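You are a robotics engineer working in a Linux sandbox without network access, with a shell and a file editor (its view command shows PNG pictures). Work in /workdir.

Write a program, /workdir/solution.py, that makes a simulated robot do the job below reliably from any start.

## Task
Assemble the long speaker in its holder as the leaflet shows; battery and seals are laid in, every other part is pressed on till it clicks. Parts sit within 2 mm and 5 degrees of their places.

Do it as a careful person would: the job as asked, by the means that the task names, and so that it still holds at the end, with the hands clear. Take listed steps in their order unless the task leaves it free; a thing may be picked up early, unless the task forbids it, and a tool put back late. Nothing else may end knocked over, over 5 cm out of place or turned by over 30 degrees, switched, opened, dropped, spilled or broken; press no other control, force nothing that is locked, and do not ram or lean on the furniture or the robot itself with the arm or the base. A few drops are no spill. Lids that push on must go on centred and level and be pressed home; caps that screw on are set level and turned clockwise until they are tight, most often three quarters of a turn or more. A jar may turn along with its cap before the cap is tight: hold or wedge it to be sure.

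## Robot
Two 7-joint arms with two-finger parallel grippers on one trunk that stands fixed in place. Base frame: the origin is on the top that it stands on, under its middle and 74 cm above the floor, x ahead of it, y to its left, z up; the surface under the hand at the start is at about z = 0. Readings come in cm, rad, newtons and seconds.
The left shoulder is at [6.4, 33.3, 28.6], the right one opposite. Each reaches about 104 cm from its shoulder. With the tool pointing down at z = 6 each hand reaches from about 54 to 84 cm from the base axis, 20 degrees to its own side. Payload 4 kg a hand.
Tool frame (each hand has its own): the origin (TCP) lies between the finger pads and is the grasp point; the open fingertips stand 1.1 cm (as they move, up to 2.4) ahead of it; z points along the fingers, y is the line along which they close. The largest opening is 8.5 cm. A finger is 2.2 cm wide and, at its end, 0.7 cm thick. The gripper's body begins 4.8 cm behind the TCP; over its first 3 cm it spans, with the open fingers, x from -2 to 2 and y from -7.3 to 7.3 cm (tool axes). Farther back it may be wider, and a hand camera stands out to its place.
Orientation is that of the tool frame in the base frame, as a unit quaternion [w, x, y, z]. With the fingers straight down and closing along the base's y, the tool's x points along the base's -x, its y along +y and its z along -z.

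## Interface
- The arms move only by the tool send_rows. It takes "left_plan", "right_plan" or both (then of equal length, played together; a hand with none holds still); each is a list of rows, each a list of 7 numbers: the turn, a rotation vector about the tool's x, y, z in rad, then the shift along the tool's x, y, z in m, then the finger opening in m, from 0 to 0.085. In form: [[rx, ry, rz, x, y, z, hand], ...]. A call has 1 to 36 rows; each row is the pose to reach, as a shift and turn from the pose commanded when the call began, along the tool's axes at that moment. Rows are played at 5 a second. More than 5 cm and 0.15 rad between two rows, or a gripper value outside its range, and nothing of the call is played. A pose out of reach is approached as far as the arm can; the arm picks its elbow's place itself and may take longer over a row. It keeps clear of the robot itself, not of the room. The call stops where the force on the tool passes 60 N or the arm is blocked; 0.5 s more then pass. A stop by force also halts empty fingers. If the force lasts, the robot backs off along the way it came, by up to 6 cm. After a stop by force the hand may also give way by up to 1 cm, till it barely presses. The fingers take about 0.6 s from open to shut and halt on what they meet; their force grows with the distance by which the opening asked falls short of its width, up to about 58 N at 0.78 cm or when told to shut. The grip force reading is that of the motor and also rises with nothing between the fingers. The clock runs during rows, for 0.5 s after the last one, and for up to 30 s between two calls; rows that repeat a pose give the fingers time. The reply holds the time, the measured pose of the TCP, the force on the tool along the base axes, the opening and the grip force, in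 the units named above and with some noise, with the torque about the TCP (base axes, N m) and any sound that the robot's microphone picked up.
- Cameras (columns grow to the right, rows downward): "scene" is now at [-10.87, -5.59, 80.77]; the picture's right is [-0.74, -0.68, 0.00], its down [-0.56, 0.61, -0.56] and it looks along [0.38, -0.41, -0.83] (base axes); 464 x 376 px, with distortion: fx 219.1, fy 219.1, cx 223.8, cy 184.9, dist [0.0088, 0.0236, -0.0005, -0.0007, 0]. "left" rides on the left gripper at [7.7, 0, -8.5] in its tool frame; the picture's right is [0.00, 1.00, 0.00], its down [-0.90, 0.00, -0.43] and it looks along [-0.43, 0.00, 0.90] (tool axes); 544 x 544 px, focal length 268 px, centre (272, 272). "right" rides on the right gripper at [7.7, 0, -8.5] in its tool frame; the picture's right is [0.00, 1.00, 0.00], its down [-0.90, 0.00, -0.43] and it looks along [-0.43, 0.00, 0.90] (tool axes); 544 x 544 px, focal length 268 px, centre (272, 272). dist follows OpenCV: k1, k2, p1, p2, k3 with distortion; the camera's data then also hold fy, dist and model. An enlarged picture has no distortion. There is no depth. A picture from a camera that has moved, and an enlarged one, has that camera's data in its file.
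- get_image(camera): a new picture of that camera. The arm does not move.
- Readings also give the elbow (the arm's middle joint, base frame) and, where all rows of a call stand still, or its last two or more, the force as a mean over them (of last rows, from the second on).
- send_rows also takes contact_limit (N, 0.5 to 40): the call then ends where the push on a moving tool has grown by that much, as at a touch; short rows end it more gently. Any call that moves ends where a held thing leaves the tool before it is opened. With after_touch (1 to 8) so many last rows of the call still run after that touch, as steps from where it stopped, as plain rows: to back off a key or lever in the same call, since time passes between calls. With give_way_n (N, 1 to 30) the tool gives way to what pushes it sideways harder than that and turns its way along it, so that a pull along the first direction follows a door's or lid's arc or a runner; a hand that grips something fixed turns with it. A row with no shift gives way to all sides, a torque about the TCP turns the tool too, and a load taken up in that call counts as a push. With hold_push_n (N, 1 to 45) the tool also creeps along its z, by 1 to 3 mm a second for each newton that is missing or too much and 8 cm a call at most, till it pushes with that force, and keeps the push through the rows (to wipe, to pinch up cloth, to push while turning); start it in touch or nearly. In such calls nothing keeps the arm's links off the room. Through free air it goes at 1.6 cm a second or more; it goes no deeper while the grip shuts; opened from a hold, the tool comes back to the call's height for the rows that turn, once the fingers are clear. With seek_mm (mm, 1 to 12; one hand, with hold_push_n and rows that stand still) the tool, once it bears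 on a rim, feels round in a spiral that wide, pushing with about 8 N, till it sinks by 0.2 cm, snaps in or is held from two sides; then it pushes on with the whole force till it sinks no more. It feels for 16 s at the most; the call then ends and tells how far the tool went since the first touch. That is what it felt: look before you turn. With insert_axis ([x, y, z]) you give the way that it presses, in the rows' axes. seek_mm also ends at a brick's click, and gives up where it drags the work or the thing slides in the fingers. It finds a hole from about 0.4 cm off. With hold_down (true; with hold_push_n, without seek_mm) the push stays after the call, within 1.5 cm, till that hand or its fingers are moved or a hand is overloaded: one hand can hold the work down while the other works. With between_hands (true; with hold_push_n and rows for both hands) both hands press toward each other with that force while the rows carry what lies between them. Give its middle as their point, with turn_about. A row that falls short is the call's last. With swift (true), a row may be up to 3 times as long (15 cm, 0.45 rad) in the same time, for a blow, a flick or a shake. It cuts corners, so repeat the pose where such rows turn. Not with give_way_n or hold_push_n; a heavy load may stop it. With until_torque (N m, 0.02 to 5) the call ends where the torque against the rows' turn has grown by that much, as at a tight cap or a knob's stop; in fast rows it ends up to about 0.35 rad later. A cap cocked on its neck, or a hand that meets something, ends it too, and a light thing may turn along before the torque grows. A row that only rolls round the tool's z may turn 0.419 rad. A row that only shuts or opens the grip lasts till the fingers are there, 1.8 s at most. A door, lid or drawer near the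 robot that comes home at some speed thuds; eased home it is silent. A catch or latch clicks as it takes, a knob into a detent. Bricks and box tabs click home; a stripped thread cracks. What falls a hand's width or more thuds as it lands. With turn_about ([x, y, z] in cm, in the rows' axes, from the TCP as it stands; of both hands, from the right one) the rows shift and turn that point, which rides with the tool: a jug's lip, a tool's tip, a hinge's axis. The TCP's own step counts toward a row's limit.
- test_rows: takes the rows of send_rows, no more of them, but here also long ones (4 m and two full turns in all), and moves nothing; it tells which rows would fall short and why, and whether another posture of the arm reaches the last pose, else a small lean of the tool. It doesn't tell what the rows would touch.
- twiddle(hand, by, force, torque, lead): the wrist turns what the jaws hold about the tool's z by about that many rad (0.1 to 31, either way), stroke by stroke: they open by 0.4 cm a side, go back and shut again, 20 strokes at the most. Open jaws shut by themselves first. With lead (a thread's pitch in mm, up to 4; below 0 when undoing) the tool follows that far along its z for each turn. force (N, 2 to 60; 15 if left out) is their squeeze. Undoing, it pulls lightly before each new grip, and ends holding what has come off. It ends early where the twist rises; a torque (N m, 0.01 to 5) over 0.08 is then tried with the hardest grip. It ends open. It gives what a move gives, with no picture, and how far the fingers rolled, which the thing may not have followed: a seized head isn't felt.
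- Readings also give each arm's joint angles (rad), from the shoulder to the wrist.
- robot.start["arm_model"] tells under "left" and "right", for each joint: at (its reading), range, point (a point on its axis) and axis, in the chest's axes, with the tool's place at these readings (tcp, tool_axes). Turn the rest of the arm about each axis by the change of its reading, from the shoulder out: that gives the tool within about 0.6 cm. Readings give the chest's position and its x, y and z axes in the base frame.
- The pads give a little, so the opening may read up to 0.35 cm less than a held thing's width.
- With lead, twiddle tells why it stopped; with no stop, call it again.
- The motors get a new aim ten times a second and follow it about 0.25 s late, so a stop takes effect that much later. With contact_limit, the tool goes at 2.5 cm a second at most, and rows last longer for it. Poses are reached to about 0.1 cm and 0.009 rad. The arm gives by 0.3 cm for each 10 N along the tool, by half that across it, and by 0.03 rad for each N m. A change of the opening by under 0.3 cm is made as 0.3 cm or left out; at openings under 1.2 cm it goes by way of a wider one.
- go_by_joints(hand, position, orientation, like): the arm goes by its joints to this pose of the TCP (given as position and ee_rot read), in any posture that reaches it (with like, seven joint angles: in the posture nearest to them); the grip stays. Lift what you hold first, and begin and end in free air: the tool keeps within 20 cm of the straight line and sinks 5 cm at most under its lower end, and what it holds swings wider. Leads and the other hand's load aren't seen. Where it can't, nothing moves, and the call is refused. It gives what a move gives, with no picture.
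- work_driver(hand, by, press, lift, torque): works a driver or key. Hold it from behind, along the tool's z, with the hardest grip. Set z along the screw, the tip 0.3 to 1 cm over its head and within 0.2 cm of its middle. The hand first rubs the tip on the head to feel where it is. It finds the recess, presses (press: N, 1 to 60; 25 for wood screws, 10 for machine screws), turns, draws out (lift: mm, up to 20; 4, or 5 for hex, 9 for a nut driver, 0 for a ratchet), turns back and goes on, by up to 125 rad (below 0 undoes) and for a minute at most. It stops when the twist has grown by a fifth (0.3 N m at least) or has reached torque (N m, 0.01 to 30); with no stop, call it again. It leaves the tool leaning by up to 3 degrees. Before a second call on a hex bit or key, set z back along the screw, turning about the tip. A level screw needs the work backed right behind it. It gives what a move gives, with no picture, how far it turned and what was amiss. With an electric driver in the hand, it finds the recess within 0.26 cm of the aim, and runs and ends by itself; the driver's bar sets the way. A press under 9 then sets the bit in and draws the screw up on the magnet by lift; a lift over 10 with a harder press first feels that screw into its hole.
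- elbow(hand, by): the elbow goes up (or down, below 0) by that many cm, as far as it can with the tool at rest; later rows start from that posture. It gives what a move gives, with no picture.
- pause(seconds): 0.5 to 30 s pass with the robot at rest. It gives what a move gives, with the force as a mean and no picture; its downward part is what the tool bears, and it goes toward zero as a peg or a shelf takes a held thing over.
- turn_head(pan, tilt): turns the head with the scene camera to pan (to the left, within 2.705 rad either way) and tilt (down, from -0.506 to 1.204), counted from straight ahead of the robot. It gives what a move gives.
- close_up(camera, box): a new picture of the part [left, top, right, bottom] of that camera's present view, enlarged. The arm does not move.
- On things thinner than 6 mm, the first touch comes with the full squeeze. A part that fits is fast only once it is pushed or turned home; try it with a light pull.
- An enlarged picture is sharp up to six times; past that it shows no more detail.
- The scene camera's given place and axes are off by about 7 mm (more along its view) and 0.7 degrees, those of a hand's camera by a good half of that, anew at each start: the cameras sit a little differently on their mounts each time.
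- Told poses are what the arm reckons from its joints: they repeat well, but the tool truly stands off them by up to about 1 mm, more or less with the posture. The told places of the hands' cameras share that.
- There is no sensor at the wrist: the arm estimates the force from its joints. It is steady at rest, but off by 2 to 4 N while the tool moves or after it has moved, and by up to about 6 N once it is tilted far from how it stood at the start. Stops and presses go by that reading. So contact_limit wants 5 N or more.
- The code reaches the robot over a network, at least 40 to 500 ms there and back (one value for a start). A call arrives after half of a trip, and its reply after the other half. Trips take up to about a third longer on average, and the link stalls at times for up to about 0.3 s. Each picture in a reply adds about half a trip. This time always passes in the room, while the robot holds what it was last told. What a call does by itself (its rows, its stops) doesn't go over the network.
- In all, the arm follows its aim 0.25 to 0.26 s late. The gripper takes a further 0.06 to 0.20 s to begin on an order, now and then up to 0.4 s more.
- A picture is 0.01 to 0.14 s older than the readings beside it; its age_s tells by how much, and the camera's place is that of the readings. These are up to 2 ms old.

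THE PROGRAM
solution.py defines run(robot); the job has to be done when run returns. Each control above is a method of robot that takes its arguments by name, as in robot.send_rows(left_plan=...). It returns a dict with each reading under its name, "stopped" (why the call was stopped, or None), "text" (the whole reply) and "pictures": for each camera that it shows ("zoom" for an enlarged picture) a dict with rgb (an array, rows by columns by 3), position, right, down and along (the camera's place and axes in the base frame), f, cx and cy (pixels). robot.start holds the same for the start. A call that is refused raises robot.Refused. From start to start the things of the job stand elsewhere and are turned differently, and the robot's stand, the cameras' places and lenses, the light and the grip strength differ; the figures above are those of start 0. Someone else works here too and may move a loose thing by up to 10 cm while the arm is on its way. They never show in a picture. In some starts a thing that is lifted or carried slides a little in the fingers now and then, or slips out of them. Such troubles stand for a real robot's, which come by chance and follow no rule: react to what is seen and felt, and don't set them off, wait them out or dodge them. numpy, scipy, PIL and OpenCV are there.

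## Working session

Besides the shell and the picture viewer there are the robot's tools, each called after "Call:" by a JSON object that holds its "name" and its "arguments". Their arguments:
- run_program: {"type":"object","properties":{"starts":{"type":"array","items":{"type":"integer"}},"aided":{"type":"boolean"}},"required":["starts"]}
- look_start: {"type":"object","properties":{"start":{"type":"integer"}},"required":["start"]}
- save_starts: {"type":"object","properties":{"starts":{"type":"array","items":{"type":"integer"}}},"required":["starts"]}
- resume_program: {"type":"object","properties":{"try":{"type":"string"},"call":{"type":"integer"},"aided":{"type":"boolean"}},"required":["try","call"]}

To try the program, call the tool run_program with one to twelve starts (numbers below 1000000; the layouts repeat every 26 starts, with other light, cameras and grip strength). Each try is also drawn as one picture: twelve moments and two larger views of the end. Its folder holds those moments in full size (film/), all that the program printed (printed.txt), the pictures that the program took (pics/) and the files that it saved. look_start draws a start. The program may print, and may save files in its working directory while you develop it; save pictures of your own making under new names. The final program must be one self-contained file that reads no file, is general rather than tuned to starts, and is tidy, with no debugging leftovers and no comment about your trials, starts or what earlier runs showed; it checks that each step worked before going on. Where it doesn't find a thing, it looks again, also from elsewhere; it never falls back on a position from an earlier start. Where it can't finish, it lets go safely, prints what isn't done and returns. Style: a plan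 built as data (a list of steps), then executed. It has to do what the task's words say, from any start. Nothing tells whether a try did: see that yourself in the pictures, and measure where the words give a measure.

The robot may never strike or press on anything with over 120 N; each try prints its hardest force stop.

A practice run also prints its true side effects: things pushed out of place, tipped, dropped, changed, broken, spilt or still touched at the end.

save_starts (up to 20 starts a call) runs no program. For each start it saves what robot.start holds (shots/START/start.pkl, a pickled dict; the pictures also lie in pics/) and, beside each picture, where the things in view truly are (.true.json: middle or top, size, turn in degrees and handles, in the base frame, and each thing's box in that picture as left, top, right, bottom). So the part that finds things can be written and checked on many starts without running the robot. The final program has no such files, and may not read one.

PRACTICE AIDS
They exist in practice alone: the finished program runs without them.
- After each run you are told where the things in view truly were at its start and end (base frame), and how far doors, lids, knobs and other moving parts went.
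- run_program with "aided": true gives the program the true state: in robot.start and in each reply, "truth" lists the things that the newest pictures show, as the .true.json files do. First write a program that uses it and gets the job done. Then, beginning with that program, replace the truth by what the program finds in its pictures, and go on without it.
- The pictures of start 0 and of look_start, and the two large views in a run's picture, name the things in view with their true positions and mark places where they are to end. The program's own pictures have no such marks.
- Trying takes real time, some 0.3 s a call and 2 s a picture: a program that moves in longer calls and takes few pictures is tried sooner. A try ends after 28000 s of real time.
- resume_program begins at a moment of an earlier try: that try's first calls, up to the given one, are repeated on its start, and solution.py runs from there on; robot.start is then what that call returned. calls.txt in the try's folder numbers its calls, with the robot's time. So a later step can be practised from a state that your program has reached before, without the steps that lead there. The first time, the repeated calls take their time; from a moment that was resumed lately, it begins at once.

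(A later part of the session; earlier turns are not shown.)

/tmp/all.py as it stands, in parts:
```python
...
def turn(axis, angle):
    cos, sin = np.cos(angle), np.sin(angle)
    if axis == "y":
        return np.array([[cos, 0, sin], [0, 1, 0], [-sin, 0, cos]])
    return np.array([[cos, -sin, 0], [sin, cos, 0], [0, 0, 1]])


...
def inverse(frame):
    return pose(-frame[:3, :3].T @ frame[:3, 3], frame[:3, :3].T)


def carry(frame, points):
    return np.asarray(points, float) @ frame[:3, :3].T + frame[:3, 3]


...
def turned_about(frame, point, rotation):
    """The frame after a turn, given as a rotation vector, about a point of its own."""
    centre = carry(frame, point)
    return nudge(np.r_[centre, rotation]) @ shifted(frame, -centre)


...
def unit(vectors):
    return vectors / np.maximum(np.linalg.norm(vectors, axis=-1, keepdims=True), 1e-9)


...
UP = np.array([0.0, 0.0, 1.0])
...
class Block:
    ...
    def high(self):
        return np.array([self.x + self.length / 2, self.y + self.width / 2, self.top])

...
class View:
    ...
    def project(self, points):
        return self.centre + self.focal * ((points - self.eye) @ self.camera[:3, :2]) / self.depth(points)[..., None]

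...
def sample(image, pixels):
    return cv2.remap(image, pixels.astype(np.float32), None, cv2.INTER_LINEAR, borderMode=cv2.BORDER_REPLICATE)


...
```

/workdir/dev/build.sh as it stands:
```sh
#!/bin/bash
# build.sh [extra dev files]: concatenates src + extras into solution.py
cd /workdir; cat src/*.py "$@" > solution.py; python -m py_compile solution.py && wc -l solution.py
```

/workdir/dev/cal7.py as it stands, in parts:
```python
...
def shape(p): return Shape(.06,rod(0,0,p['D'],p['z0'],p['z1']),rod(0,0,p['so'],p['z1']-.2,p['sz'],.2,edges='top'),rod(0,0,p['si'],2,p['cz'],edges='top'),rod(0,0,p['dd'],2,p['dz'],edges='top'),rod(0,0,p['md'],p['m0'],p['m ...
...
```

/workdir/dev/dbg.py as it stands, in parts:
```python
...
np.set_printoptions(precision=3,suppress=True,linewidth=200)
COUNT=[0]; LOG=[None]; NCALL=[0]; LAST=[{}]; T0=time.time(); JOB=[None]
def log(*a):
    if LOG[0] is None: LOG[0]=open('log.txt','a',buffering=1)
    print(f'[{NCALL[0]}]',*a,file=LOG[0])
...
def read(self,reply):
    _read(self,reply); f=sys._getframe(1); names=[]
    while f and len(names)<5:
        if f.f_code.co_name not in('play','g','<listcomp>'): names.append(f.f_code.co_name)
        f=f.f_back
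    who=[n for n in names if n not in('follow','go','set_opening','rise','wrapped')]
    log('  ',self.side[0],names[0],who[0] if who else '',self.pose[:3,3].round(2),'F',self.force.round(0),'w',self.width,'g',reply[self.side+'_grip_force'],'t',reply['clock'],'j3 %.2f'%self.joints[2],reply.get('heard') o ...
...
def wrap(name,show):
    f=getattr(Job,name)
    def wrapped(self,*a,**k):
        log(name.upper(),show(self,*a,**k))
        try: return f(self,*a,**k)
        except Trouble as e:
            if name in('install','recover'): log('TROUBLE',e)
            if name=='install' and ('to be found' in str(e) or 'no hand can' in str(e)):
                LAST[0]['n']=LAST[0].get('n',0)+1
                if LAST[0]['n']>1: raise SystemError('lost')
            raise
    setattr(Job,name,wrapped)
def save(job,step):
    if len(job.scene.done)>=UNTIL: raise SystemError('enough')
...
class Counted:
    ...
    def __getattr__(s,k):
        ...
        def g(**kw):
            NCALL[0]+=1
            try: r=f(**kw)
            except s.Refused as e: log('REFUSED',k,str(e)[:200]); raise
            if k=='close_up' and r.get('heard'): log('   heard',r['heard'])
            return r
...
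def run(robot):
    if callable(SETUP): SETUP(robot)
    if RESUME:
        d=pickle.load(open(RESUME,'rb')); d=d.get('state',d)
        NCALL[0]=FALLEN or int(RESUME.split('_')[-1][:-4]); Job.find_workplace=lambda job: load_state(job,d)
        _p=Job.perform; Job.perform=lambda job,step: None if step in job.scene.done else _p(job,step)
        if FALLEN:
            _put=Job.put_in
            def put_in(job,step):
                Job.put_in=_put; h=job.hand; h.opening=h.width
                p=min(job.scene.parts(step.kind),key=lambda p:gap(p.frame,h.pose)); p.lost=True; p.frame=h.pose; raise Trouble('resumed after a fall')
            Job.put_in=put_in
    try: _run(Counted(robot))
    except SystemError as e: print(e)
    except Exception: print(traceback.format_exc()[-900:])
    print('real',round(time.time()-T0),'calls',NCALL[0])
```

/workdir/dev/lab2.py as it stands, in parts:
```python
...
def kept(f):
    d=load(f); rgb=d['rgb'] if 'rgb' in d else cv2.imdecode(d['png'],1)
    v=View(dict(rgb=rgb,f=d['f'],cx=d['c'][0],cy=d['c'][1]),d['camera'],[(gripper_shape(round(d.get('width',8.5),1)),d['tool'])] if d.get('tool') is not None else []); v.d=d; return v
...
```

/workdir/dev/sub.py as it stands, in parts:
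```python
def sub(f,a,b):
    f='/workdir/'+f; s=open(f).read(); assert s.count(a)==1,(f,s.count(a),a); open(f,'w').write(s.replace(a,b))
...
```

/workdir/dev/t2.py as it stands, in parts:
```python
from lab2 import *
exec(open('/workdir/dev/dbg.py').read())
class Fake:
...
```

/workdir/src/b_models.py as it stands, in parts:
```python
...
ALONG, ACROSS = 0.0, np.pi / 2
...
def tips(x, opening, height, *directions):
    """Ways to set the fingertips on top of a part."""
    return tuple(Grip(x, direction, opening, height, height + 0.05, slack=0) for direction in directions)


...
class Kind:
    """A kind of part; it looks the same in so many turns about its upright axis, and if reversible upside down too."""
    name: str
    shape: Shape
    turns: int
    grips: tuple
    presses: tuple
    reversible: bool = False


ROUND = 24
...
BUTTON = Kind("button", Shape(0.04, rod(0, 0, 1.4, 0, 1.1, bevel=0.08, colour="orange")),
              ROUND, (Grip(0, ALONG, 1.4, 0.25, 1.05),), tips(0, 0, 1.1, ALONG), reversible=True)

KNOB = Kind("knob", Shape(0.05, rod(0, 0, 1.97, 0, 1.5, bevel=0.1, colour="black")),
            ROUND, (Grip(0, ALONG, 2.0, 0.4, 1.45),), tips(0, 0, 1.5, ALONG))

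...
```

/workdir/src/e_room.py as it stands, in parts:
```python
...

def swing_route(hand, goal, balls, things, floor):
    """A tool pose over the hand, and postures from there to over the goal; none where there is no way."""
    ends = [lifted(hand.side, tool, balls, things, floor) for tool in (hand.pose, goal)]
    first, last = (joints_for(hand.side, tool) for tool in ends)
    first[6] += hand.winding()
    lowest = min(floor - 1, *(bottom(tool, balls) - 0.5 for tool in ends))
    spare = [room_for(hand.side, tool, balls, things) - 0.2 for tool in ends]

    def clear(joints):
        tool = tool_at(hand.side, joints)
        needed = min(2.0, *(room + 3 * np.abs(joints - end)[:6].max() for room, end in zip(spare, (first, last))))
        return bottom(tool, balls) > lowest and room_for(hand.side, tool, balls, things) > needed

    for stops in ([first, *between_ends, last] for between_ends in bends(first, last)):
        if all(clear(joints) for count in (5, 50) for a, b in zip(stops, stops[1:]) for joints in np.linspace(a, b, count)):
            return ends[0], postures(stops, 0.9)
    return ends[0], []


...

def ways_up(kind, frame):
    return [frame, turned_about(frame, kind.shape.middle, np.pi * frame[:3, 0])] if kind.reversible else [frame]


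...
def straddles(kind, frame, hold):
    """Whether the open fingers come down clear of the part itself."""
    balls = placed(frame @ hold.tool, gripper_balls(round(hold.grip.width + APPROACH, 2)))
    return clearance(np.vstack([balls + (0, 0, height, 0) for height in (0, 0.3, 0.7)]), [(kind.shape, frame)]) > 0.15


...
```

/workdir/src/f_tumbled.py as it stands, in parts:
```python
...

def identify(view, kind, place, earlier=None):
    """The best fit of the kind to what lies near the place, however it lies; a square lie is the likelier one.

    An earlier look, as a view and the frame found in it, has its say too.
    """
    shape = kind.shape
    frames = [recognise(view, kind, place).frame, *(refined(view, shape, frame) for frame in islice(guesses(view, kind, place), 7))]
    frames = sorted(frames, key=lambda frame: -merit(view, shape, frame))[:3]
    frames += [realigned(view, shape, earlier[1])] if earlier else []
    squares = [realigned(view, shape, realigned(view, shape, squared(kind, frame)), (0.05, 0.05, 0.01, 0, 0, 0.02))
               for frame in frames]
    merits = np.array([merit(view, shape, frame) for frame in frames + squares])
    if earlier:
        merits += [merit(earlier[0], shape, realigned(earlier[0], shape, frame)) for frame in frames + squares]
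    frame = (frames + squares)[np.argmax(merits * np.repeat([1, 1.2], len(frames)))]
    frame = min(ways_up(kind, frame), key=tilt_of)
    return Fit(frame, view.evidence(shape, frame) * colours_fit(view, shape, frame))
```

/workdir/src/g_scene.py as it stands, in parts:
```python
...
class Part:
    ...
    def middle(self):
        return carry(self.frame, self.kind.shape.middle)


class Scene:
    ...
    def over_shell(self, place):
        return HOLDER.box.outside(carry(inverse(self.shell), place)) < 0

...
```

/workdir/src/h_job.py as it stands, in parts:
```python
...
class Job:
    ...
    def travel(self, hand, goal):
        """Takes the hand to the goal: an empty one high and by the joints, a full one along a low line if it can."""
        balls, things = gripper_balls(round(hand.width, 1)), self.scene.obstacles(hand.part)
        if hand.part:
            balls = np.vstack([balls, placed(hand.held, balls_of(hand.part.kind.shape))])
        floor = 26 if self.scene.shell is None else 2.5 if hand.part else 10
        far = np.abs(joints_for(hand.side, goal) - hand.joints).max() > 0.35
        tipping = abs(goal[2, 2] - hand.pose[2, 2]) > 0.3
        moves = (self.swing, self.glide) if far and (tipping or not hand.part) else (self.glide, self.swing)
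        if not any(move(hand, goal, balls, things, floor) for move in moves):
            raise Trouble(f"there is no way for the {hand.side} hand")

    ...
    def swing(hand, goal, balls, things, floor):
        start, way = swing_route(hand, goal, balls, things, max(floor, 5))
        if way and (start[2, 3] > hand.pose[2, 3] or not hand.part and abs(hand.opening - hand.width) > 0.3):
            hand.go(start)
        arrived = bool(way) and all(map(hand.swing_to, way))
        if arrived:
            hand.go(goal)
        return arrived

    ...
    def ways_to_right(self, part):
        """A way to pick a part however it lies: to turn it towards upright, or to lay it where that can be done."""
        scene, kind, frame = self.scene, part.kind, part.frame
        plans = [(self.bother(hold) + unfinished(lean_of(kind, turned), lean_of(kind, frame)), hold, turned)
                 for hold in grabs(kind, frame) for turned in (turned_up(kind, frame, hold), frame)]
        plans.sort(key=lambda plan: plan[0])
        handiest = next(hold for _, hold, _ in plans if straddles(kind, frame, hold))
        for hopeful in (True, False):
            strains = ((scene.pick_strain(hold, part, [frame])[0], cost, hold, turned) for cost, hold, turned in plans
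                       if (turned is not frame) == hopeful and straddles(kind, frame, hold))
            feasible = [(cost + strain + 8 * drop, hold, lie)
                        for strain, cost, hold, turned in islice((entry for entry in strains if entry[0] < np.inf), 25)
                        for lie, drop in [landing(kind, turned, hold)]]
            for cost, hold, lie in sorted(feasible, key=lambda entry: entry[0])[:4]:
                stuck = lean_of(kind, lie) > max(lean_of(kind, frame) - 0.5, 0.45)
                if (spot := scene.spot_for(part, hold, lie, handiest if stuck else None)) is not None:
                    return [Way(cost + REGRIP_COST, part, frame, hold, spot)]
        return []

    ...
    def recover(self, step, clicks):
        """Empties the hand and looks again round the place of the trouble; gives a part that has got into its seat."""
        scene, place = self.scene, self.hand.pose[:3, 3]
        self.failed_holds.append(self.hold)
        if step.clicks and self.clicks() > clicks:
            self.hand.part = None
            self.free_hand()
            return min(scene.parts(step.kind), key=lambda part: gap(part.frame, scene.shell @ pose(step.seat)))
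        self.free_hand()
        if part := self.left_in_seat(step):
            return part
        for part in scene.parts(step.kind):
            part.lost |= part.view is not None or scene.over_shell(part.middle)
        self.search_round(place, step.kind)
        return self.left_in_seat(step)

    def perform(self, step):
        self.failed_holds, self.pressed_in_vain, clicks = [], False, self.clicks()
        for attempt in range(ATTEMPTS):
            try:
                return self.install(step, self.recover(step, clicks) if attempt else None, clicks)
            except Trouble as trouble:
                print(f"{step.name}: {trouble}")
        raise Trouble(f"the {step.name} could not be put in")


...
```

View /tmp/m.png

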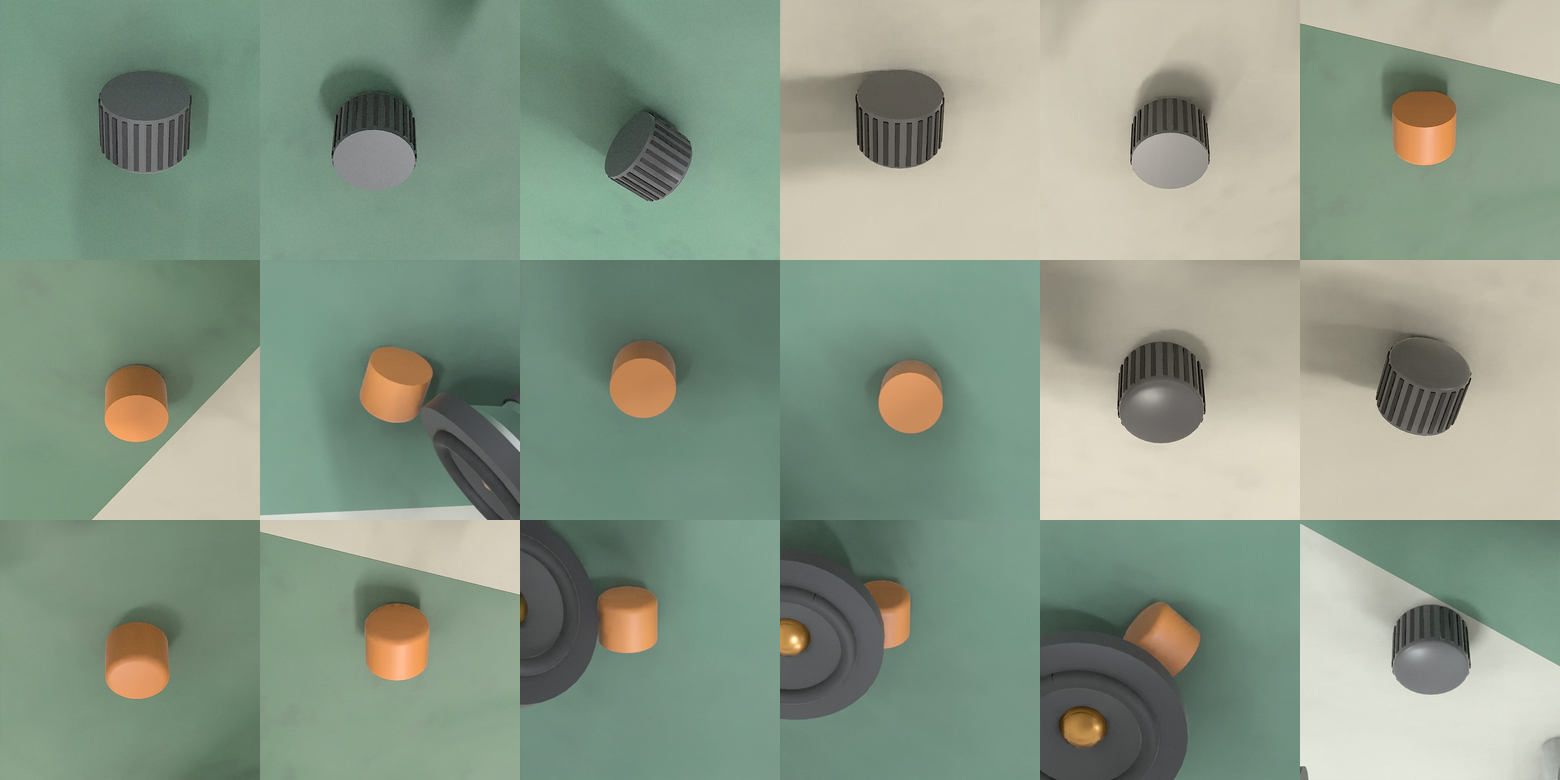

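```bash
cd /workdir && cat > dev/t28.py <<'EOF'
exec(open('/workdir/dev/t27.py').read().split('def features')[0])
def features(view,shape,frame):
    eye=carry(inverse(frame),view.eye); top=eye[2]>shape.middle[2]; R=shape.high[0]
    ang=np.linspace(0,2*np.pi,96,endpoint=False); out=[]
    for outer in (.08,.11,.14):
        radii=np.array([R-.45,R-.35,R-.25,R-outer])
        L=np.stack([np.c_[r*np.cos(ang),r*np.sin(ang),np.full(96,shape.high[2]*top)] for r in radii])
        T=sample(view.tone,view.project(carry(frame,L))).reshape(4,16,6,3).mean(2)
        X=L.reshape(4,16,6,3).mean(2); X[...,2]=1
        c=np.linalg.lstsq(X[:3].reshape(-1,3),T[:3].reshape(-1,3),rcond=None)[0]
        d=np.linalg.norm(T[3]-X[3]@c,axis=1); out+=[np.percentile(d,50),np.percentile(d,70)]
        d=np.linalg.norm(T[3]-T[2]-(X[3]-X[2])@c,axis=1); out+=[np.percentile(d,50)]
    return np.array(out)*1000, abs(unit(eye-shape.middle)[2]), view.focal/np.linalg.norm(eye), np.linalg.norm(eye)
for f,lab in files:
    v=kept(f); k=KNOB if 'knob' in f else BUTTON
    if v.d['match']<.4: continue
    o,*c=features(v,k.shape,v.d['frame']); print(lab,f[5:-4].ljust(34),o.round().astype(int),'cos %.2f px/cm %.0f d %.0f'%tuple(c))
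EOF
python dev/t28.py
```

```text
flat 047_start37/030_identify_knob      [25 47 25 16 24 22 11 15 17] cos 0.59 px/cm 98 d 16
flat 047_start37/036_identify_knob      [16 19 12 14 17  7 14 20  9] cos 0.75 px/cm 89 d 16
flat 047_start37/050_identify_knob      [ 38 135  36  43  64  36  33  44  26] cos 0.44 px/cm 81 d 16
flat 047_start34/027_identify_knob      [16 27 16 15 19 13 13 14 12] cos 0.61 px/cm 94 d 16
flat 047_start34/033_identify_knob      [19 24 10 15 16  6 15 16  6] cos 0.75 px/cm 84 d 16
flat 047_start34/051_identify_button    [28 40 18 23 34 21 18 25 17] cos 0.60 px/cm 96 d 16
flat 047_start34/057_identify_button    [65 77 44 43 72 22 42 59 21] cos 0.78 px/cm 95 d 16
flat 046_start40/070_identify_button    [19 47 16 17 30 14 16 23 10] cos 0.57 px/cm 93 d 17
flat 046_start40/077_identify_button    [31 38 11 27 35  8 30 39 10] cos 0.90 px/cm 93 d 17
flat 046_start40/079_identify_button    [17 34 11 13 31  9 14 30  8] cos 0.95 px/cm 90 d 18
dome 047_start34/021_identify_knob      [345 468 194 274 470 108 240 441  73] cos 0.77 px/cm 87 d 17
dome 047_start34/039_identify_knob      [195 317 190 124 281 102 106 134  63] cos 0.59 px/cm 87 d 17
dome 047_start34/045_identify_button    [299 404 279 137 259 123  35  81  23] cos 0.68 px/cm 97 d 16
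dome 047_start34/063_identify_button    [72 86 63 34 43 33 23 30 25] cos 0.59 px/cm 97 d 16
dome 046_start40/068_identify_button    [169 280 193  97 169  77  64 101  54] cos 0.45 px/cm 88 d 18
dome 046_start40/052_identify_button    [400 448 253 340 395 166 255 301 112] cos 0.55 px/cm 84 d 19
dome 046_start40/054_identify_button    [256 535 241 175 476 177 110 400 135] cos 0.38 px/cm 95 d 17
dome 046_start39/078_identify_knob      [383 436 327 158 239  96 157 219  55] cos 0.73 px/cm 85 d 15
dome 040_start31/027_inspect_button     [ 93 196  90  97 106  66  40  63  27] cos 0.82 px/cm 93 d 17
dome 040_start31/031_inspect_knob       [162 212 157  79 112  64  62  90  41] cos 0.80 px/cm 95 d 17
dome 044_start33/070_inspect_button     [137 207 112  91 170  53  67  96  31] cos 0.89 px/cm 94 d 17
dome 044_start33/074_inspect_knob       [ 82 141  69  66  82  44  56  68  38] cos 0.89 px/cm 93 d 17
dome 045_start39/073_inspect_button     [ 75 103  73  68  90  62  43  63  40] cos 0.88 px/cm 91 d 17
dome 045_start39/077_inspect_knob       [293 478 133 192 256  60 148 196  39] cos 0.91 px/cm 90 d 18
dome 046_start39/071_inspect_knob       [ 44  64  75  77 100  44  80 101  23] cos 0.91 px/cm 89 d 18
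dome 046_start40/037_inspect_button     [143 178  92  80 159  79  71 114  37] cos 0.90 px/cm 92 d 17
```

```bash
cd /workdir && grep -n "REFUSED" runs/04[4-7]*/log.txt | cut -c1-260; grep -B6 -A14 "REFUSED" runs/047_start37/log.txt | cut -c1-200 | head -60
```

```text
runs/047_start37/log.txt:173:[120] REFUSED go_by_joints it found no way there; nothing moved
[116]    r follow take [ 40.38 -49.94   4.3 ] F [-0. -2.  2.] w 2.75 g 0.0 t 312.6 j3 0.08  stopped in row 8 (right hand): TOUCH
[116] TROUBLE the fingers meet something
[116] RECOVER 
[117]    r set_opening free_hand [ 40.39 -49.95   4.42] F [-0. -3.  2.] w 3.08 g 0.1 t 313.9 j3 0.07  
[118]    r follow free_hand [ 40.39 -49.96   8.92] F [-1. -2. -2.] w 3.04 g 0.0 t 316.8 j3 0.07  
[119]    r follow swing [ 40.41 -50.05  14.9 ] F [-0. -3. -2.] w 8.51 g 0.0 t 321.2 j3 0.09  
[120] REFUSED go_by_joints it found no way there; nothing moved
[121]    r follow glide [ 38.4  -30.89  16.33] F [-0. -2. -3.] w 8.51 g 0.1 t 326.0 j3 0.31  
[122]    r follow glide [35.95 -8.07 19.89] F [-1. -3. -1.] w 8.51 g 0.0 t 329.5 j3 0.03  
[123]    r follow glide [36.   -8.09 19.93] F [ 2. -1. -0.] w 8.51 g 0.1 t 333.1 j3 0.28  
[124]    r follow glide [36.06 -7.97 18.93] F [ 0. -0. -2.] w 8.51 g 0.0 t 337.0 j3 1.07  
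[125]    r lift_elbow lift_elbow [36.05 -7.96 18.95] F [ 0.  1. -2.] w 8.51 g 0.2 t 338.5 j3 0.94  
[126]    r follow glide [ 36.13 -17.98  14.94] F [ 0. -0.  0.] w 8.51 g 0.0 t 342.1 j3 1.06  
[127]    r lift_elbow lift_elbow [ 36.14 -17.95  14.97] F [ 1. -2. -1.] w 8.51 g 0.1 t 344.1 j3 0.58  
[128]    r follow glide [ 36.44 -41.93  14.93] F [-1. -0. -1.] w 8.51 g 0.1 t 347.5 j3 1.36  
[129]    r lift_elbow lift_elbow [ 36.43 -41.9   14.94] F [-1. -1. -0.] w 8.51 g 0.0 t 348.7 j3 1.32  
[130]    r follow glide [ 36.52 -53.74  35.44] F [-0. -1. -2.] w 8.51 g 0.1 t 352.6 j3 2.13  
[130] TROUBLE there is no way for the right hand
```

```bash
cd /workdir && cat > /tmp/e.py <<'EOF'
import sys; sys.path.insert(0,'/workdir/dev')
from sub import *
sub('src/b_models.py','''    """A kind of part; it looks the same in so many turns about its upright axis, and if reversible upside down too."""''',
'''    """A kind of part; it is the same in so many turns about its upright axis, and if reversible upside down too.

    A domed one has the same outline either way up, but a rounded top and a flat underside.
    """''')
sub('src/b_models.py','''    reversible: bool = False
''','''    reversible: bool = False
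    domed: bool = False
''')
sub('src/b_models.py','tips(0, 0, 1.1, ALONG), reversible=True)','tips(0, 0, 1.1, ALONG), domed=True)')
sub('src/b_models.py','tips(0, 0, 1.5, ALONG))','tips(0, 0, 1.5, ALONG), domed=True)')
sub('src/e_room.py','''def ways_up(kind, frame):
    return [frame, turned_about(frame, kind.shape.middle, np.pi * frame[:3, 0])] if kind.reversible else [frame]
''','''def turned_over(kind, frame):
    return turned_about(frame, kind.shape.middle, np.pi * frame[:3, 0])


def ways_up(kind, frame):
    return [frame, turned_over(kind, frame)] if kind.reversible else [frame]
''')
sub('src/f_tumbled.py','''def identify(view''','''def right_way_round(view, kind, frame, likely_up):
    """The frame of a domed part or that turned over: a rounded end is shaded differently at its rim, a flat one is not."""
    shape, sight = kind.shape, unit(view.eye - frame[:3, 3])
    away, facing_eye = sorted((frame, turned_over(kind, frame)), key=lambda way: way[:3, 2] @ sight)
    if facing_eye[:3, 2] @ sight < 0.35:
        return max(away, facing_eye, key=lambda way: way[:3, 2] @ likely_up)
    circle = np.array([turn("z", angle)[:, 0] for angle in np.linspace(0, 2 * np.pi, 96, endpoint=False)])
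    rings = np.array([(shape.high[0] - inset) * circle + shape.high[2] * UP for inset in (0.45, 0.35, 0.25, 0.08)])
    tones, places = (values.reshape(4, 16, 6, 3).mean(2) for values in (sample(view.tone, view.project(carry(facing_eye, rings))), rings))
    uneven = tones - places @ np.linalg.lstsq(places[:3].reshape(-1, 3), tones[:3].reshape(-1, 3), rcond=None)[0]
    return facing_eye if np.median(np.linalg.norm(uneven[3] - uneven[2], axis=1)) > 0.052 else away


def identify(view''')
sub('src/f_tumbled.py','''    frame = min(ways_up(kind, frame), key=tilt_of)
''','''    frame = min(ways_up(kind, frame), key=tilt_of)
    if kind.domed:
        frame = right_way_round(view, kind, frame, earlier[1][:3, 2] if earlier else UP)
''')
sub('src/h_job.py','''        moves = (self.swing, self.glide) if far and (tipping or not hand.part) else (self.glide, self.swing)
        if not any(move(hand, goal, balls, things, floor) for move in moves):
''','''        swings, glides = [(self.swing, max(floor, 5) + more) for more in (0, 10, 20)], [(self.glide, floor)]
        moves = swings + glides if far and (tipping or not hand.part) else glides + swings
        if not any(move(hand, goal, balls, things, height) for move, height in moves):
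''')
sub('src/h_job.py','swing_route(hand, goal, balls, things, max(floor, 5))','swing_route(hand, goal, balls, things, floor)')
sub('src/h_job.py','''        handiest = next(hold for _, hold, _ in plans if straddles(kind, frame, hold))
''','''        handiest = next((hold for _, hold, _ in plans if straddles(kind, frame, hold)), None)
''')
sub('src/h_job.py','part.lost |= part.view is not None or scene.over_shell(part.middle)','part.lost |= part.view is not None or part.kind.domed or scene.over_shell(part.middle)')
sub('src/h_job.py','''            except Trouble as trouble:
                print(f"{step.name}: {trouble}")''','''            except Exception as trouble:
                print(f"{step.name}: {trouble}")''')
sub('src/h_job.py','''    except Trouble as trouble:
        print(f"Stopped: {trouble}")''','''    except Exception as trouble:
        print(f"Stopped: {trouble}")''')
sub('src/h_job.py','''    except Trouble as trouble:
        print(f"While drawing''','''    except Exception as trouble:
        print(f"While drawing''')
s=open('/workdir/dev/dbg.py').read()
s=s.replace("COUNT=[0];","class Enough(BaseException): pass\nCOUNT=[0];",1).replace('SystemError','Enough')
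s=s.replace('''            raise
    setattr(Job,name,wrapped)''','''            raise
        except Exception:
            if name in('install','recover'): log('BUG',traceback.format_exc()[-1500:]); print('BUG',traceback.format_exc()[-300:])
            raise
    setattr(Job,name,wrapped)''')
s=s.replace("log('REFUSED',k,str(e)[:200])","log('REFUSED',k,str(e)[:200],np.round(kw.get('position',0),1),np.round(kw.get('like',0),2))")
s=s.replace("if LAST[0]['n']>1:","if LAST[0]['n']>3:")
open('/workdir/dev/dbg.py','w').write(s)
EOF
python /tmp/e.py && cat > dev/t29.py <<'EOF'
exec(open('/workdir/dev/t27.py').read().split('def features')[0])
far=sorted(set(glob.glob('runs/047*/*identify_*.pkl'))-{f for f,_ in files})
for f,lab in files+[(f,'?') for f in far]:
    v=kept(f); k=KNOB if 'knob' in f else BUTTON
    if v.d['match']<.4: continue
    F=right_way_round(v,k,v.d['frame'],UP); c=F[:3,2]@unit(v.eye-F[:3,3]); print(lab,f[5:-4].ljust(34),'dome' if c>0 else 'flat','%.2f d %.0f'%(c,np.linalg.norm(v.eye-F[:3,3])))
EOF
python dev/t29.py
```

```text
flat 047_start37/030_identify_knob      flat -0.56 d 16
flat 047_start37/036_identify_knob      flat -0.73 d 16
flat 047_start37/050_identify_knob      flat -0.40 d 16
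flat 047_start34/027_identify_knob      flat -0.58 d 16
flat 047_start34/033_identify_knob      flat -0.73 d 16
flat 047_start34/051_identify_button    flat -0.57 d 16
flat 047_start34/057_identify_button    flat -0.76 d 16
flat 046_start40/070_identify_button    flat -0.54 d 16
flat 046_start40/077_identify_button    flat -0.90 d 16
flat 046_start40/079_identify_button    flat -0.94 d 17
dome 047_start34/021_identify_knob      dome 0.79 d 17
dome 047_start34/039_identify_knob      dome 0.62 d 17
dome 047_start34/045_identify_button    dome 0.70 d 17
dome 047_start34/063_identify_button    dome 0.61 d 17
dome 046_start40/068_identify_button    dome 0.47 d 18
dome 046_start40/052_identify_button    dome 0.57 d 19
dome 046_start40/054_identify_button    dome 0.41 d 17
dome 046_start39/078_identify_knob      dome 0.75 d 16
dome 040_start31/027_inspect_button     dome 0.83 d 17
dome 040_start31/031_inspect_knob       dome 0.82 d 17
dome 044_start33/070_inspect_button     dome 0.89 d 17
dome 044_start33/074_inspect_knob       dome 0.90 d 17
dome 045_start39/073_inspect_button     dome 0.89 d 17
dome 045_start39/077_inspect_knob       dome 0.92 d 18
dome 046_start39/071_inspect_knob       dome 0.92 d 18
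dome 046_start40/037_inspect_button     dome 0.90 d 17
? 047_start34/025_identify_knob      flat -0.04 d 47
? 047_start34/031_identify_knob      flat -0.97 d 47
? 047_start34/037_identify_knob      flat -0.00 d 47
? 047_start34/043_identify_knob      dome 0.97 d 48
? 047_start34/049_identify_button    dome 0.23 d 47
? 047_start34/055_identify_button    flat -0.99 d 46
? 047_start34/061_identify_button    dome 0.04 d 46
? 047_start34/067_identify_button    dome 0.95 d 49
? 047_start37/024_identify_knob      dome 0.78 d 17
? 047_start37/028_identify_knob      flat -0.01 d 46
? 047_start37/034_identify_knob      flat -1.00 d 45
? 047_start37/040_identify_knob      dome 1.00 d 47
? 047_start37/042_identify_knob      dome 0.22 d 45
? 047_start37/044_identify_knob      dome 0.21 d 45
```

```bash
cd /workdir && dev/build.sh dev/dbg.py
```

```text
2296 solution.py
```

Call:
{"name": "run_program", "arguments": {"starts": [47,49,58,41,42,43]}}

```text
start 47: the program ran to its end; ended at 1166 s after 542 calls; force stops 0; side effects: none; picture: runs/048_start47/film.png
truly, at the start (base frame, cm): battery pack middle [18.8, 30.6, 0.8], turned 143.0 degrees; orange seal middle [21.9, -9.6, 0.2], turned -11.0 degrees; orange seal middle [12.2, -14.3, 0.2], turned 107.0 degrees; white battery clip middle [36.9, 0.8, 0.7], turned 82.0 degrees; circuit board middle [28.8, 31.4, 2.2], turned -52.0 degrees; red wireless module middle [8.7, 26.3, 0.5], turned 16.0 degrees; black baffle middle [28.4, 14.9, 0.9], turned -87.0 degrees; bar driver middle [6.5, 13.4, 1.3], turned 98.0 degrees; bar driver middle [39.9, -30.9, 1.3], turned 178.0 degrees; silver bass disc middle [41.1, -20.8, 0.8], turned 168.0 degrees; ribbed volume knob middle [27.9, -2.6, 0.8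], turned 130.0 degrees; long grille middle [21.2, -26.5, 0.8], turned -14.0 degrees; leaflet middle [50.4, 15.4, 13.3], turned -88.0 degrees; header card middle [26.5, 41.2, 7.4], turned -180.0 degrees; long grey shell middle [19.0, 10.0, 2.8], turned -90.0 degrees; long divider middle [26.5, 44.4, 2.1], turned -180.0 degrees
truly, at the end (base frame, cm): battery pack middle [19.0, 15.0, 2.0], turned 90.0 degrees; orange seal middle [19.1, 16.6, 5.5], turned 4.0 degrees; white battery clip middle [19.0, 13.6, 2.6], turned 90.0 degrees; circuit board middle [19.0, 5.2, 4.0], turned -90.0 degrees; black baffle middle [19.0, 10.0, 5.1], turned -90.0 degrees; silver bass disc middle [19.0, 11.9, 5.6], turned -165.0 degrees; ribbed volume knob middle [20.1, 2.4, 6.2], turned -171.0 degrees; orange power button middle [17.5, 2.4, 6.0], turned 42.0 degrees; long grille middle [19.0, 11.9, 6.1], turned -90.0 degrees; short divider middle [19.4, 50.8, 2.1], turned -180.0 degrees; header card middle [26.5, 41.2, 7.4], turned -180.0 degrees; blue display tray middle [20.2, 67.0, 2.1], turned -90.0 degrees; long divider middle [26.5, 44.4, 2.1], turned -180.0 degrees; small red speaker middle [34.5, 60.0, 3.4], turned -86.0 degrees; short divider middle [33.6, 50.8, 2.1], turned -180.0 degrees; small blue speaker middle [34.5, 70.5, 3.4], turned -87.0 degrees
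first seal: no hand can press it
second seal: it has slid in the fingers
second seal: it is not between the fingers
second seal: it has slid in the fingers
The speaker is assembled.
real 1193 calls 542

start 49: the program ran to its end; ended at 407 s after 228 calls; force stops 0; side effects: bar baffle is still touched; picture: runs/048_start49/film.png
truly, at the start (base frame, cm): battery pack middle [17.4, -26.4, 0.8], turned 97.0 degrees; orange seal middle [31.6, -57.0, 0.2], turned -167.0 degrees; circuit board middle [27.1, -24.8, 2.2], turned -5.0 degrees; black baffle middle [36.1, -37.1, 0.9], turned -91.0 degrees; bar driver middle [16.0, -68.5, 1.3], turned 122.0 degrees; bar driver middle [29.0, -68.3, 1.3], turned -39.0 degrees; silver bass disc middle [4.7, -56.1, 0.8], turned 47.0 degrees; orange power button middle [42.9, -43.4, 0.6], turned 161.0 degrees; long grille middle [39.7, -56.6, 0.8], turned -84.0 degrees; leaflet middle [55.7, -32.5, 13.3], turned -89.0 degrees; header card middle [31.5, -8.8, 7.4], turned -180.0 degrees; short divider middle [38.6, 0.8, 2.1], turned -180.0 degrees; long grey shell middle [24.0, -40.0, 2.8], turned -90.0 degrees; long divider middle [31.5, -5.6, 2.1], turned -180.0 degrees; small red speaker middle [39.5, 10.0, 3.4], turned -86.0 degrees; leaflet middle [57.9, 17.0, 13.3], turned -90.0 degrees
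truly, at the end (base frame, cm): battery pack middle [24.0, -35.0, 2.0], turned 90.0 degrees; orange seal middle [31.6, -57.0, 0.2], turned -167.0 degrees; orange seal middle [12.1, -49.9, 0.2], turned -135.0 degrees; white battery clip middle [24.0, -36.4, 2.6], turned -92.0 degrees; circuit board middle [24.0, -44.8, 4.0], turned -90.0 degrees; red wireless module middle [24.0, -42.1, 2.5], turned 90.0 degrees; black baffle middle [23.6, -38.6, 31.8], turned -90.0 degrees; bar driver middle [16.0, -68.5, 1.3], turned 122.0 degrees; bar driver middle [29.0, -68.3, 1.3], turned -39.0 degrees; silver bass disc middle [4.7, -56.1, 0.8], turned 47.0 degrees; ribbed volume knob middle [9.3, -64.2, 0.8], turned 60.0 degrees; orange power button middle [42.9, -43.4, 0.6], turned 161.0 degrees; long grille middle [39.7, -56.6, 0.8], turned -84.0 degrees; long grey shell middle [24.0, -40.0, 2.8], turned -90.0 degrees; header card middle [31.5, -8.8, 7.4], turned -180.0 degrees; leaflet middle [55.7, -32.5, 13.3], turned -89.0 degrees
baffle: it has slid in the fingers
baffle: there is no place to lay it down
baffle: there is no place to lay it down
baffle: there is no place to lay it down
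baffle: there is no place to lay it down
baffle: there is no place to lay it down
baffle: there is no place to lay it down
baffle: there is no place to lay it down
baffle: there is no place to lay it down
baffle: there is no place to lay it down
Stopped: the baffle could not be put in
While drawing back: there is no place to lay it down
Not done: baffle, first seal, second seal, first driver, second driver, bass disc, button, knob, grille.
real 411 calls 228

start 58: the program ran to its end; ended at 1265 s after 547 calls; force stops 0; side effects: none; picture: runs/048_start58/film.png
truly, at the start (base frame, cm): battery pack middle [14.6, 8.0, 0.8], turned -115.0 degrees; orange seal middle [36.6, -35.5, 0.2], turned -74.0 degrees; orange seal middle [15.5, -29.7, 0.2], turned 106.0 degrees; white battery clip middle [22.9, 5.2, 0.7], turned 62.0 degrees; circuit board middle [32.7, 5.7, 2.2], turned -76.0 degrees; red wireless module middle [25.6, 11.1, 0.5], turned -89.0 degrees; black baffle middle [32.5, -13.3, 0.9], turned -58.0 degrees; bar driver middle [23.0, -27.7, 1.3], turned -6.0 degrees; bar driver middle [27.2, -42.4, 1.3], turned -120.0 degrees; silver bass disc middle [38.9, -27.1, 0.8], turned 121.0 degrees; ribbed volume knob middle [24.3, -35.2, 0.8], turned 3.0 degrees; long grille middle [2.0, -15.3, 0.8], turned 124.0 degrees; leaflet middle [52.9, -10.0, 13.3], turned -90.0 degrees; header card middle [26.5, 21.2, 7.4], turned -180.0 degrees; long grey shell middle [19.0, -10.0, 2.8], turned -90.0 degrees
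truly, at the end (base frame, cm): orange seal middle [19.0, -3.3, 5.5], turned 1.0 degrees; white battery clip middle [19.0, -6.4, 2.6], turned 90.0 degrees; circuit board middle [19.0, -14.8, 4.0], turned -90.0 degrees; red wireless module middle [19.0, -12.1, 2.5], turned 90.0 degrees; black baffle middle [19.0, -10.0, 5.1], turned -90.0 degrees; bar driver middle [19.0, -3.4, 5.2], turned -7.0 degrees; silver bass disc middle [19.0, -8.1, 5.6], turned 151.0 degrees; ribbed volume knob middle [20.1, -17.6, 6.2], turned 48.0 degrees; orange power button middle [17.5, -17.6, 6.0], turned -177.0 degrees; long grille middle [19.0, -8.1, 6.1], turned -90.0 degrees; blue display tray middle [20.2, 47.0, 2.1], turned -90.0 degrees; small yellow speaker middle [34.5, 61.0, 3.4], turned -95.0 degrees; small blue speaker middle [34.5, 50.5, 3.4], turned -87.0 degrees
second seal: it has slid in the fingers
grille: there is no way for the left hand
The speaker is assembled.
real 1187 calls 547

start 41: the program ran to its end; ended at 642 s after 322 calls; force stops 0; side effects: none; picture: runs/048_start41/film.png
truly, at the start (base frame, cm): battery pack middle [17.5, -35.9, 0.8], turned -149.0 degrees; orange seal middle [32.2, -54.2, 0.2], turned 3.0 degrees; white battery clip middle [48.9, -50.1, 0.7], turned -46.0 degrees; circuit board middle [38.4, -21.2, 2.2], turned 32.0 degrees; black baffle middle [40.3, -37.2, 0.9], turned 69.0 degrees; silver bass disc middle [48.2, -74.2, 0.8], turned 176.0 degrees; ribbed volume knob middle [39.0, -51.4, 0.8], turned 45.0 degrees; orange power button middle [46.8, -56.7, 0.6], turned 151.0 degrees; long grille middle [32.3, -64.1, 0.8], turned 153.0 degrees; header card middle [36.5, -8.8, 7.4], turned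 -180.0 degrees; leaflet middle [62.9, -40.0, 13.3], turned -90.0 degrees; short divider middle [43.6, 0.8, 2.1], turned -180.0 degrees; long divider middle [36.5, -5.6, 2.1], turned -180.0 degrees; small red speaker middle [44.5, 10.0, 3.4], turned -86.0 degrees; price card middle [30.0, -2.4, 2.4], turned -180.0 degrees; short divider middle [29.4, 0.8, 2.1], turned -180.0 degrees
truly, at the end (base frame, cm): battery pack middle [29.0, -35.0, 2.0], turned -90.0 degrees; orange seal middle [29.0, -33.4, 5.5], turned 18.0 degrees; orange seal middle [29.1, -42.8, 5.7], turned -164.0 degrees; white battery clip middle [29.0, -36.4, 2.6], turned 90.0 degrees; circuit board middle [29.0, -44.8, 4.0], turned -90.0 degrees; red wireless module middle [29.0, -42.1, 2.5], turned 90.0 degrees; black baffle middle [29.0, -40.0, 5.1], turned -90.0 degrees; bar driver middle [12.1, -47.5, 1.3], turned 170.0 degrees; bar driver middle [19.5, -49.0, 1.3], turned -126.0 degrees; ribbed volume knob middle [39.0, -51.4, 0.8], turned 45.0 degrees; long grille middle [32.3, -64.1, 0.8], turned 153.0 degrees; long grey shell middle [29.0, -40.0, 2.8], turned -90.0 degrees; leaflet middle [62.9, -40.0, 13.3], turned -90.0 degrees; header card middle [36.5, -8.8, 7.4], turned -180.0 degrees; long divider middle [36.5, -5.6, 2.1], turned -180.0 degrees; price card middle [30.0, -2.4, 2.4], turned -180.0 degrees
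first seal: no hand can press it
second seal: no hand can press it
second seal: no hand can press it
lost
real 657 calls 322

start 42: the program ran to its end; ended at 1431 s after 649 calls; force stops 0; side effects: none; picture: runs/048_start42/film.png
truly, at the start (base frame, cm): battery pack middle [4.3, 21.7, 0.8], turned -176.0 degrees; orange seal middle [23.1, -17.0, 0.2], turned 167.0 degrees; orange seal middle [18.6, -31.1, 0.2], turned 177.0 degrees; white battery clip middle [18.9, 26.0, 0.7], turned -34.0 degrees; circuit board middle [7.9, 9.9, 2.2], turned -152.0 degrees; red wireless module middle [10.5, 21.9, 0.5], turned -153.0 degrees; black baffle middle [28.0, 23.6, 0.9], turned -80.0 degrees; bar driver middle [-4.6, -10.5, 1.3], turned 37.0 degrees; bar driver middle [4.1, -14.9, 1.3], turned 136.0 degrees; silver bass disc middle [12.9, -10.5, 0.8], turned -4.0 degrees; ribbed volume knob middle [37.1, -22.3, 0.8], turned 103.0 degrees; orange power button middle [31.9, 8.0, 0.6], turned 32.0 degrees; long grille middle [31.4, -3.9, 0.8], turned -118.0 degrees; leaflet middle [51.9, 14.4, 13.3], turned -90.0 degrees; header card middle [26.5, 41.2, 7.4], turned -180.0 degrees; leaflet middle [52.9, 67.0, 13.3], turned -90.0 degrees
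truly, at the end (base frame, cm): black baffle middle [19.0, 10.0, 5.1], turned -90.0 degrees; ribbed volume knob middle [20.2, 2.4, 6.2], turned 164.0 degrees; orange power button middle [17.6, 2.4, 6.0], turned 47.0 degrees; long grille middle [19.0, 11.9, 6.1], turned 90.0 degrees; short divider middle [19.4, 50.8, 2.1], turned -180.0 degrees; header card middle [26.5, 41.2, 7.4], turned -180.0 degrees; price card middle [20.0, 47.6, 2.4], turned -180.0 degrees; blue display tray middle [20.2, 67.0, 2.1], turned -90.0 degrees; long divider middle [26.5, 44.4, 2.1], turned -180.0 degrees; small red speaker middle [34.5, 60.0, 3.4], turned -86.0 degrees; short divider middle [33.6, 50.8, 2.1], turned -180.0 degrees; small blue speaker middle [34.5, 70.5, 3.4], turned -87.0 degrees
second seal: it is no longer where it was
second seal: it is not between the fingers
second seal: it is not between the fingers
second seal: it is not between the fingers
grille: the shell is not to be seen
grille: the shell is not to be seen
The speaker is assembled.
real 1417 calls 649

start 43: the program ran to its end; ended at 1069 s after 540 calls; force stops 0; side effects: none; picture: runs/048_start43/film.png
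truly, at the start (base frame, cm): battery pack middle [16.3, -33.5, 0.8], turned -164.0 degrees; orange seal middle [24.0, -81.8, 0.2], turned 72.0 degrees; orange seal middle [17.2, -71.1, 0.2], turned -143.0 degrees; white battery clip middle [35.0, -35.7, 0.7], turned -166.0 degrees; circuit board middle [12.4, -22.8, 2.2], turned -41.0 degrees; red wireless module middle [34.5, -17.7, 0.5], turned 53.0 degrees; black baffle middle [40.5, -33.3, 0.9], turned -88.0 degrees; bar driver middle [32.2, -81.5, 1.3], turned 0.0 degrees; bar driver middle [14.5, -42.7, 1.3], turned 19.0 degrees; silver bass disc middle [46.4, -49.3, 0.8], turned -64.0 degrees; ribbed volume knob middle [14.9, -61.6, 0.8], turned -134.0 degrees; orange power button middle [41.6, -74.0, 0.6], turned 49.0 degrees; long grille middle [34.3, -62.4, 0.8], turned -89.0 degrees; header card middle [36.5, -8.8, 7.4], turned -180.0 degrees; short divider middle [43.6, 0.8, 2.1], turned -180.0 degrees; long divider middle [36.5, -5.6, 2.1], turned -180.0 degrees
truly, at the end (base frame, cm): white battery clip middle [29.0, -36.4, 2.6], turned 91.0 degrees; red wireless module middle [29.0, -42.1, 2.5], turned -91.0 degrees; black baffle middle [29.0, -40.0, 5.1], turned -90.0 degrees; ribbed volume knob middle [30.1, -47.6, 6.2], turned -104.0 degrees; orange power button middle [27.5, -47.6, 6.0], turned 65.0 degrees; long grille middle [29.0, -38.1, 6.1], turned -90.0 degrees; long grey shell middle [29.0, -40.0, 2.8], turned -90.0 degrees
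battery: it is not between the fingers
The speaker is assembled.
real 1022 calls 540
```

```bash
cd /workdir; grep -n "TROUBLE\|REFUSED\|BUG" runs/048*/log.txt | cut -c1-200
```

```text
runs/048_start41/log.txt:335:[263] TROUBLE no hand can press it
runs/048_start41/log.txt:390:[306] TROUBLE no hand can press it
runs/048_start41/log.txt:402:[314] TROUBLE no hand can press it
runs/048_start41/log.txt:414:[322] TROUBLE no hand can press it
runs/048_start42/log.txt:361:[276] TROUBLE it is no longer where it was
runs/048_start42/log.txt:386:[293] TROUBLE it is not between the fingers
runs/048_start42/log.txt:412:[311] TROUBLE it is not between the fingers
runs/048_start42/log.txt:439:[330] TROUBLE it is not between the fingers
runs/048_start42/log.txt:720:[558] TROUBLE the shell is not to be seen
runs/048_start42/log.txt:756:[588] TROUBLE the shell is not to be seen
runs/048_start43/log.txt:82:[52] TROUBLE it is not between the fingers
runs/048_start47/log.txt:313:[236] TROUBLE no hand can press it
runs/048_start47/log.txt:354:[267] TROUBLE it has slid in the fingers
runs/048_start47/log.txt:357:[268] TROUBLE it is not between the fingers
runs/048_start47/log.txt:384:[286] TROUBLE it has slid in the fingers
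runs/048_start49/log.txt:223:[170] REFUSED go_by_joints it found no way there; nothing moved [ 29.6 -32.5  11.5] [ 0.88  0.56 -0.    2.39  0.82  0.91  0.24]
runs/048_start49/log.txt:235:[180] REFUSED go_by_joints it found no way there; nothing moved [ 26.7 -26.   15.2] [ 1.24  0.42 -0.    2.41  0.73  1.   -7.87]
runs/048_start49/log.txt:283:[218] TROUBLE it has slid in the fingers
runs/048_start49/log.txt:286:[219] TROUBLE there is no place to lay it down
runs/048_start49/log.txt:289:[220] TROUBLE there is no place to lay it down
runs/048_start49/log.txt:292:[221] TROUBLE there is no place to lay it down
runs/048_start49/log.txt:295:[222] TROUBLE there is no place to lay it down
runs/048_start49/log.txt:298:[223] TROUBLE there is no place to lay it down
runs/048_start49/log.txt:301:[224] TROUBLE there is no place to lay it down
runs/048_start49/log.txt:304:[225] TROUBLE there is no place to lay it down
runs/048_start49/log.txt:307:[226] TROUBLE there is no place to lay it down
runs/048_start49/log.txt:310:[227] TROUBLE there is no place to lay it down
runs/048_start58/log.txt:329:[251] TROUBLE it has slid in the fingers
runs/048_start58/log.txt:622:[493] TROUBLE there is no way for the left hand
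```

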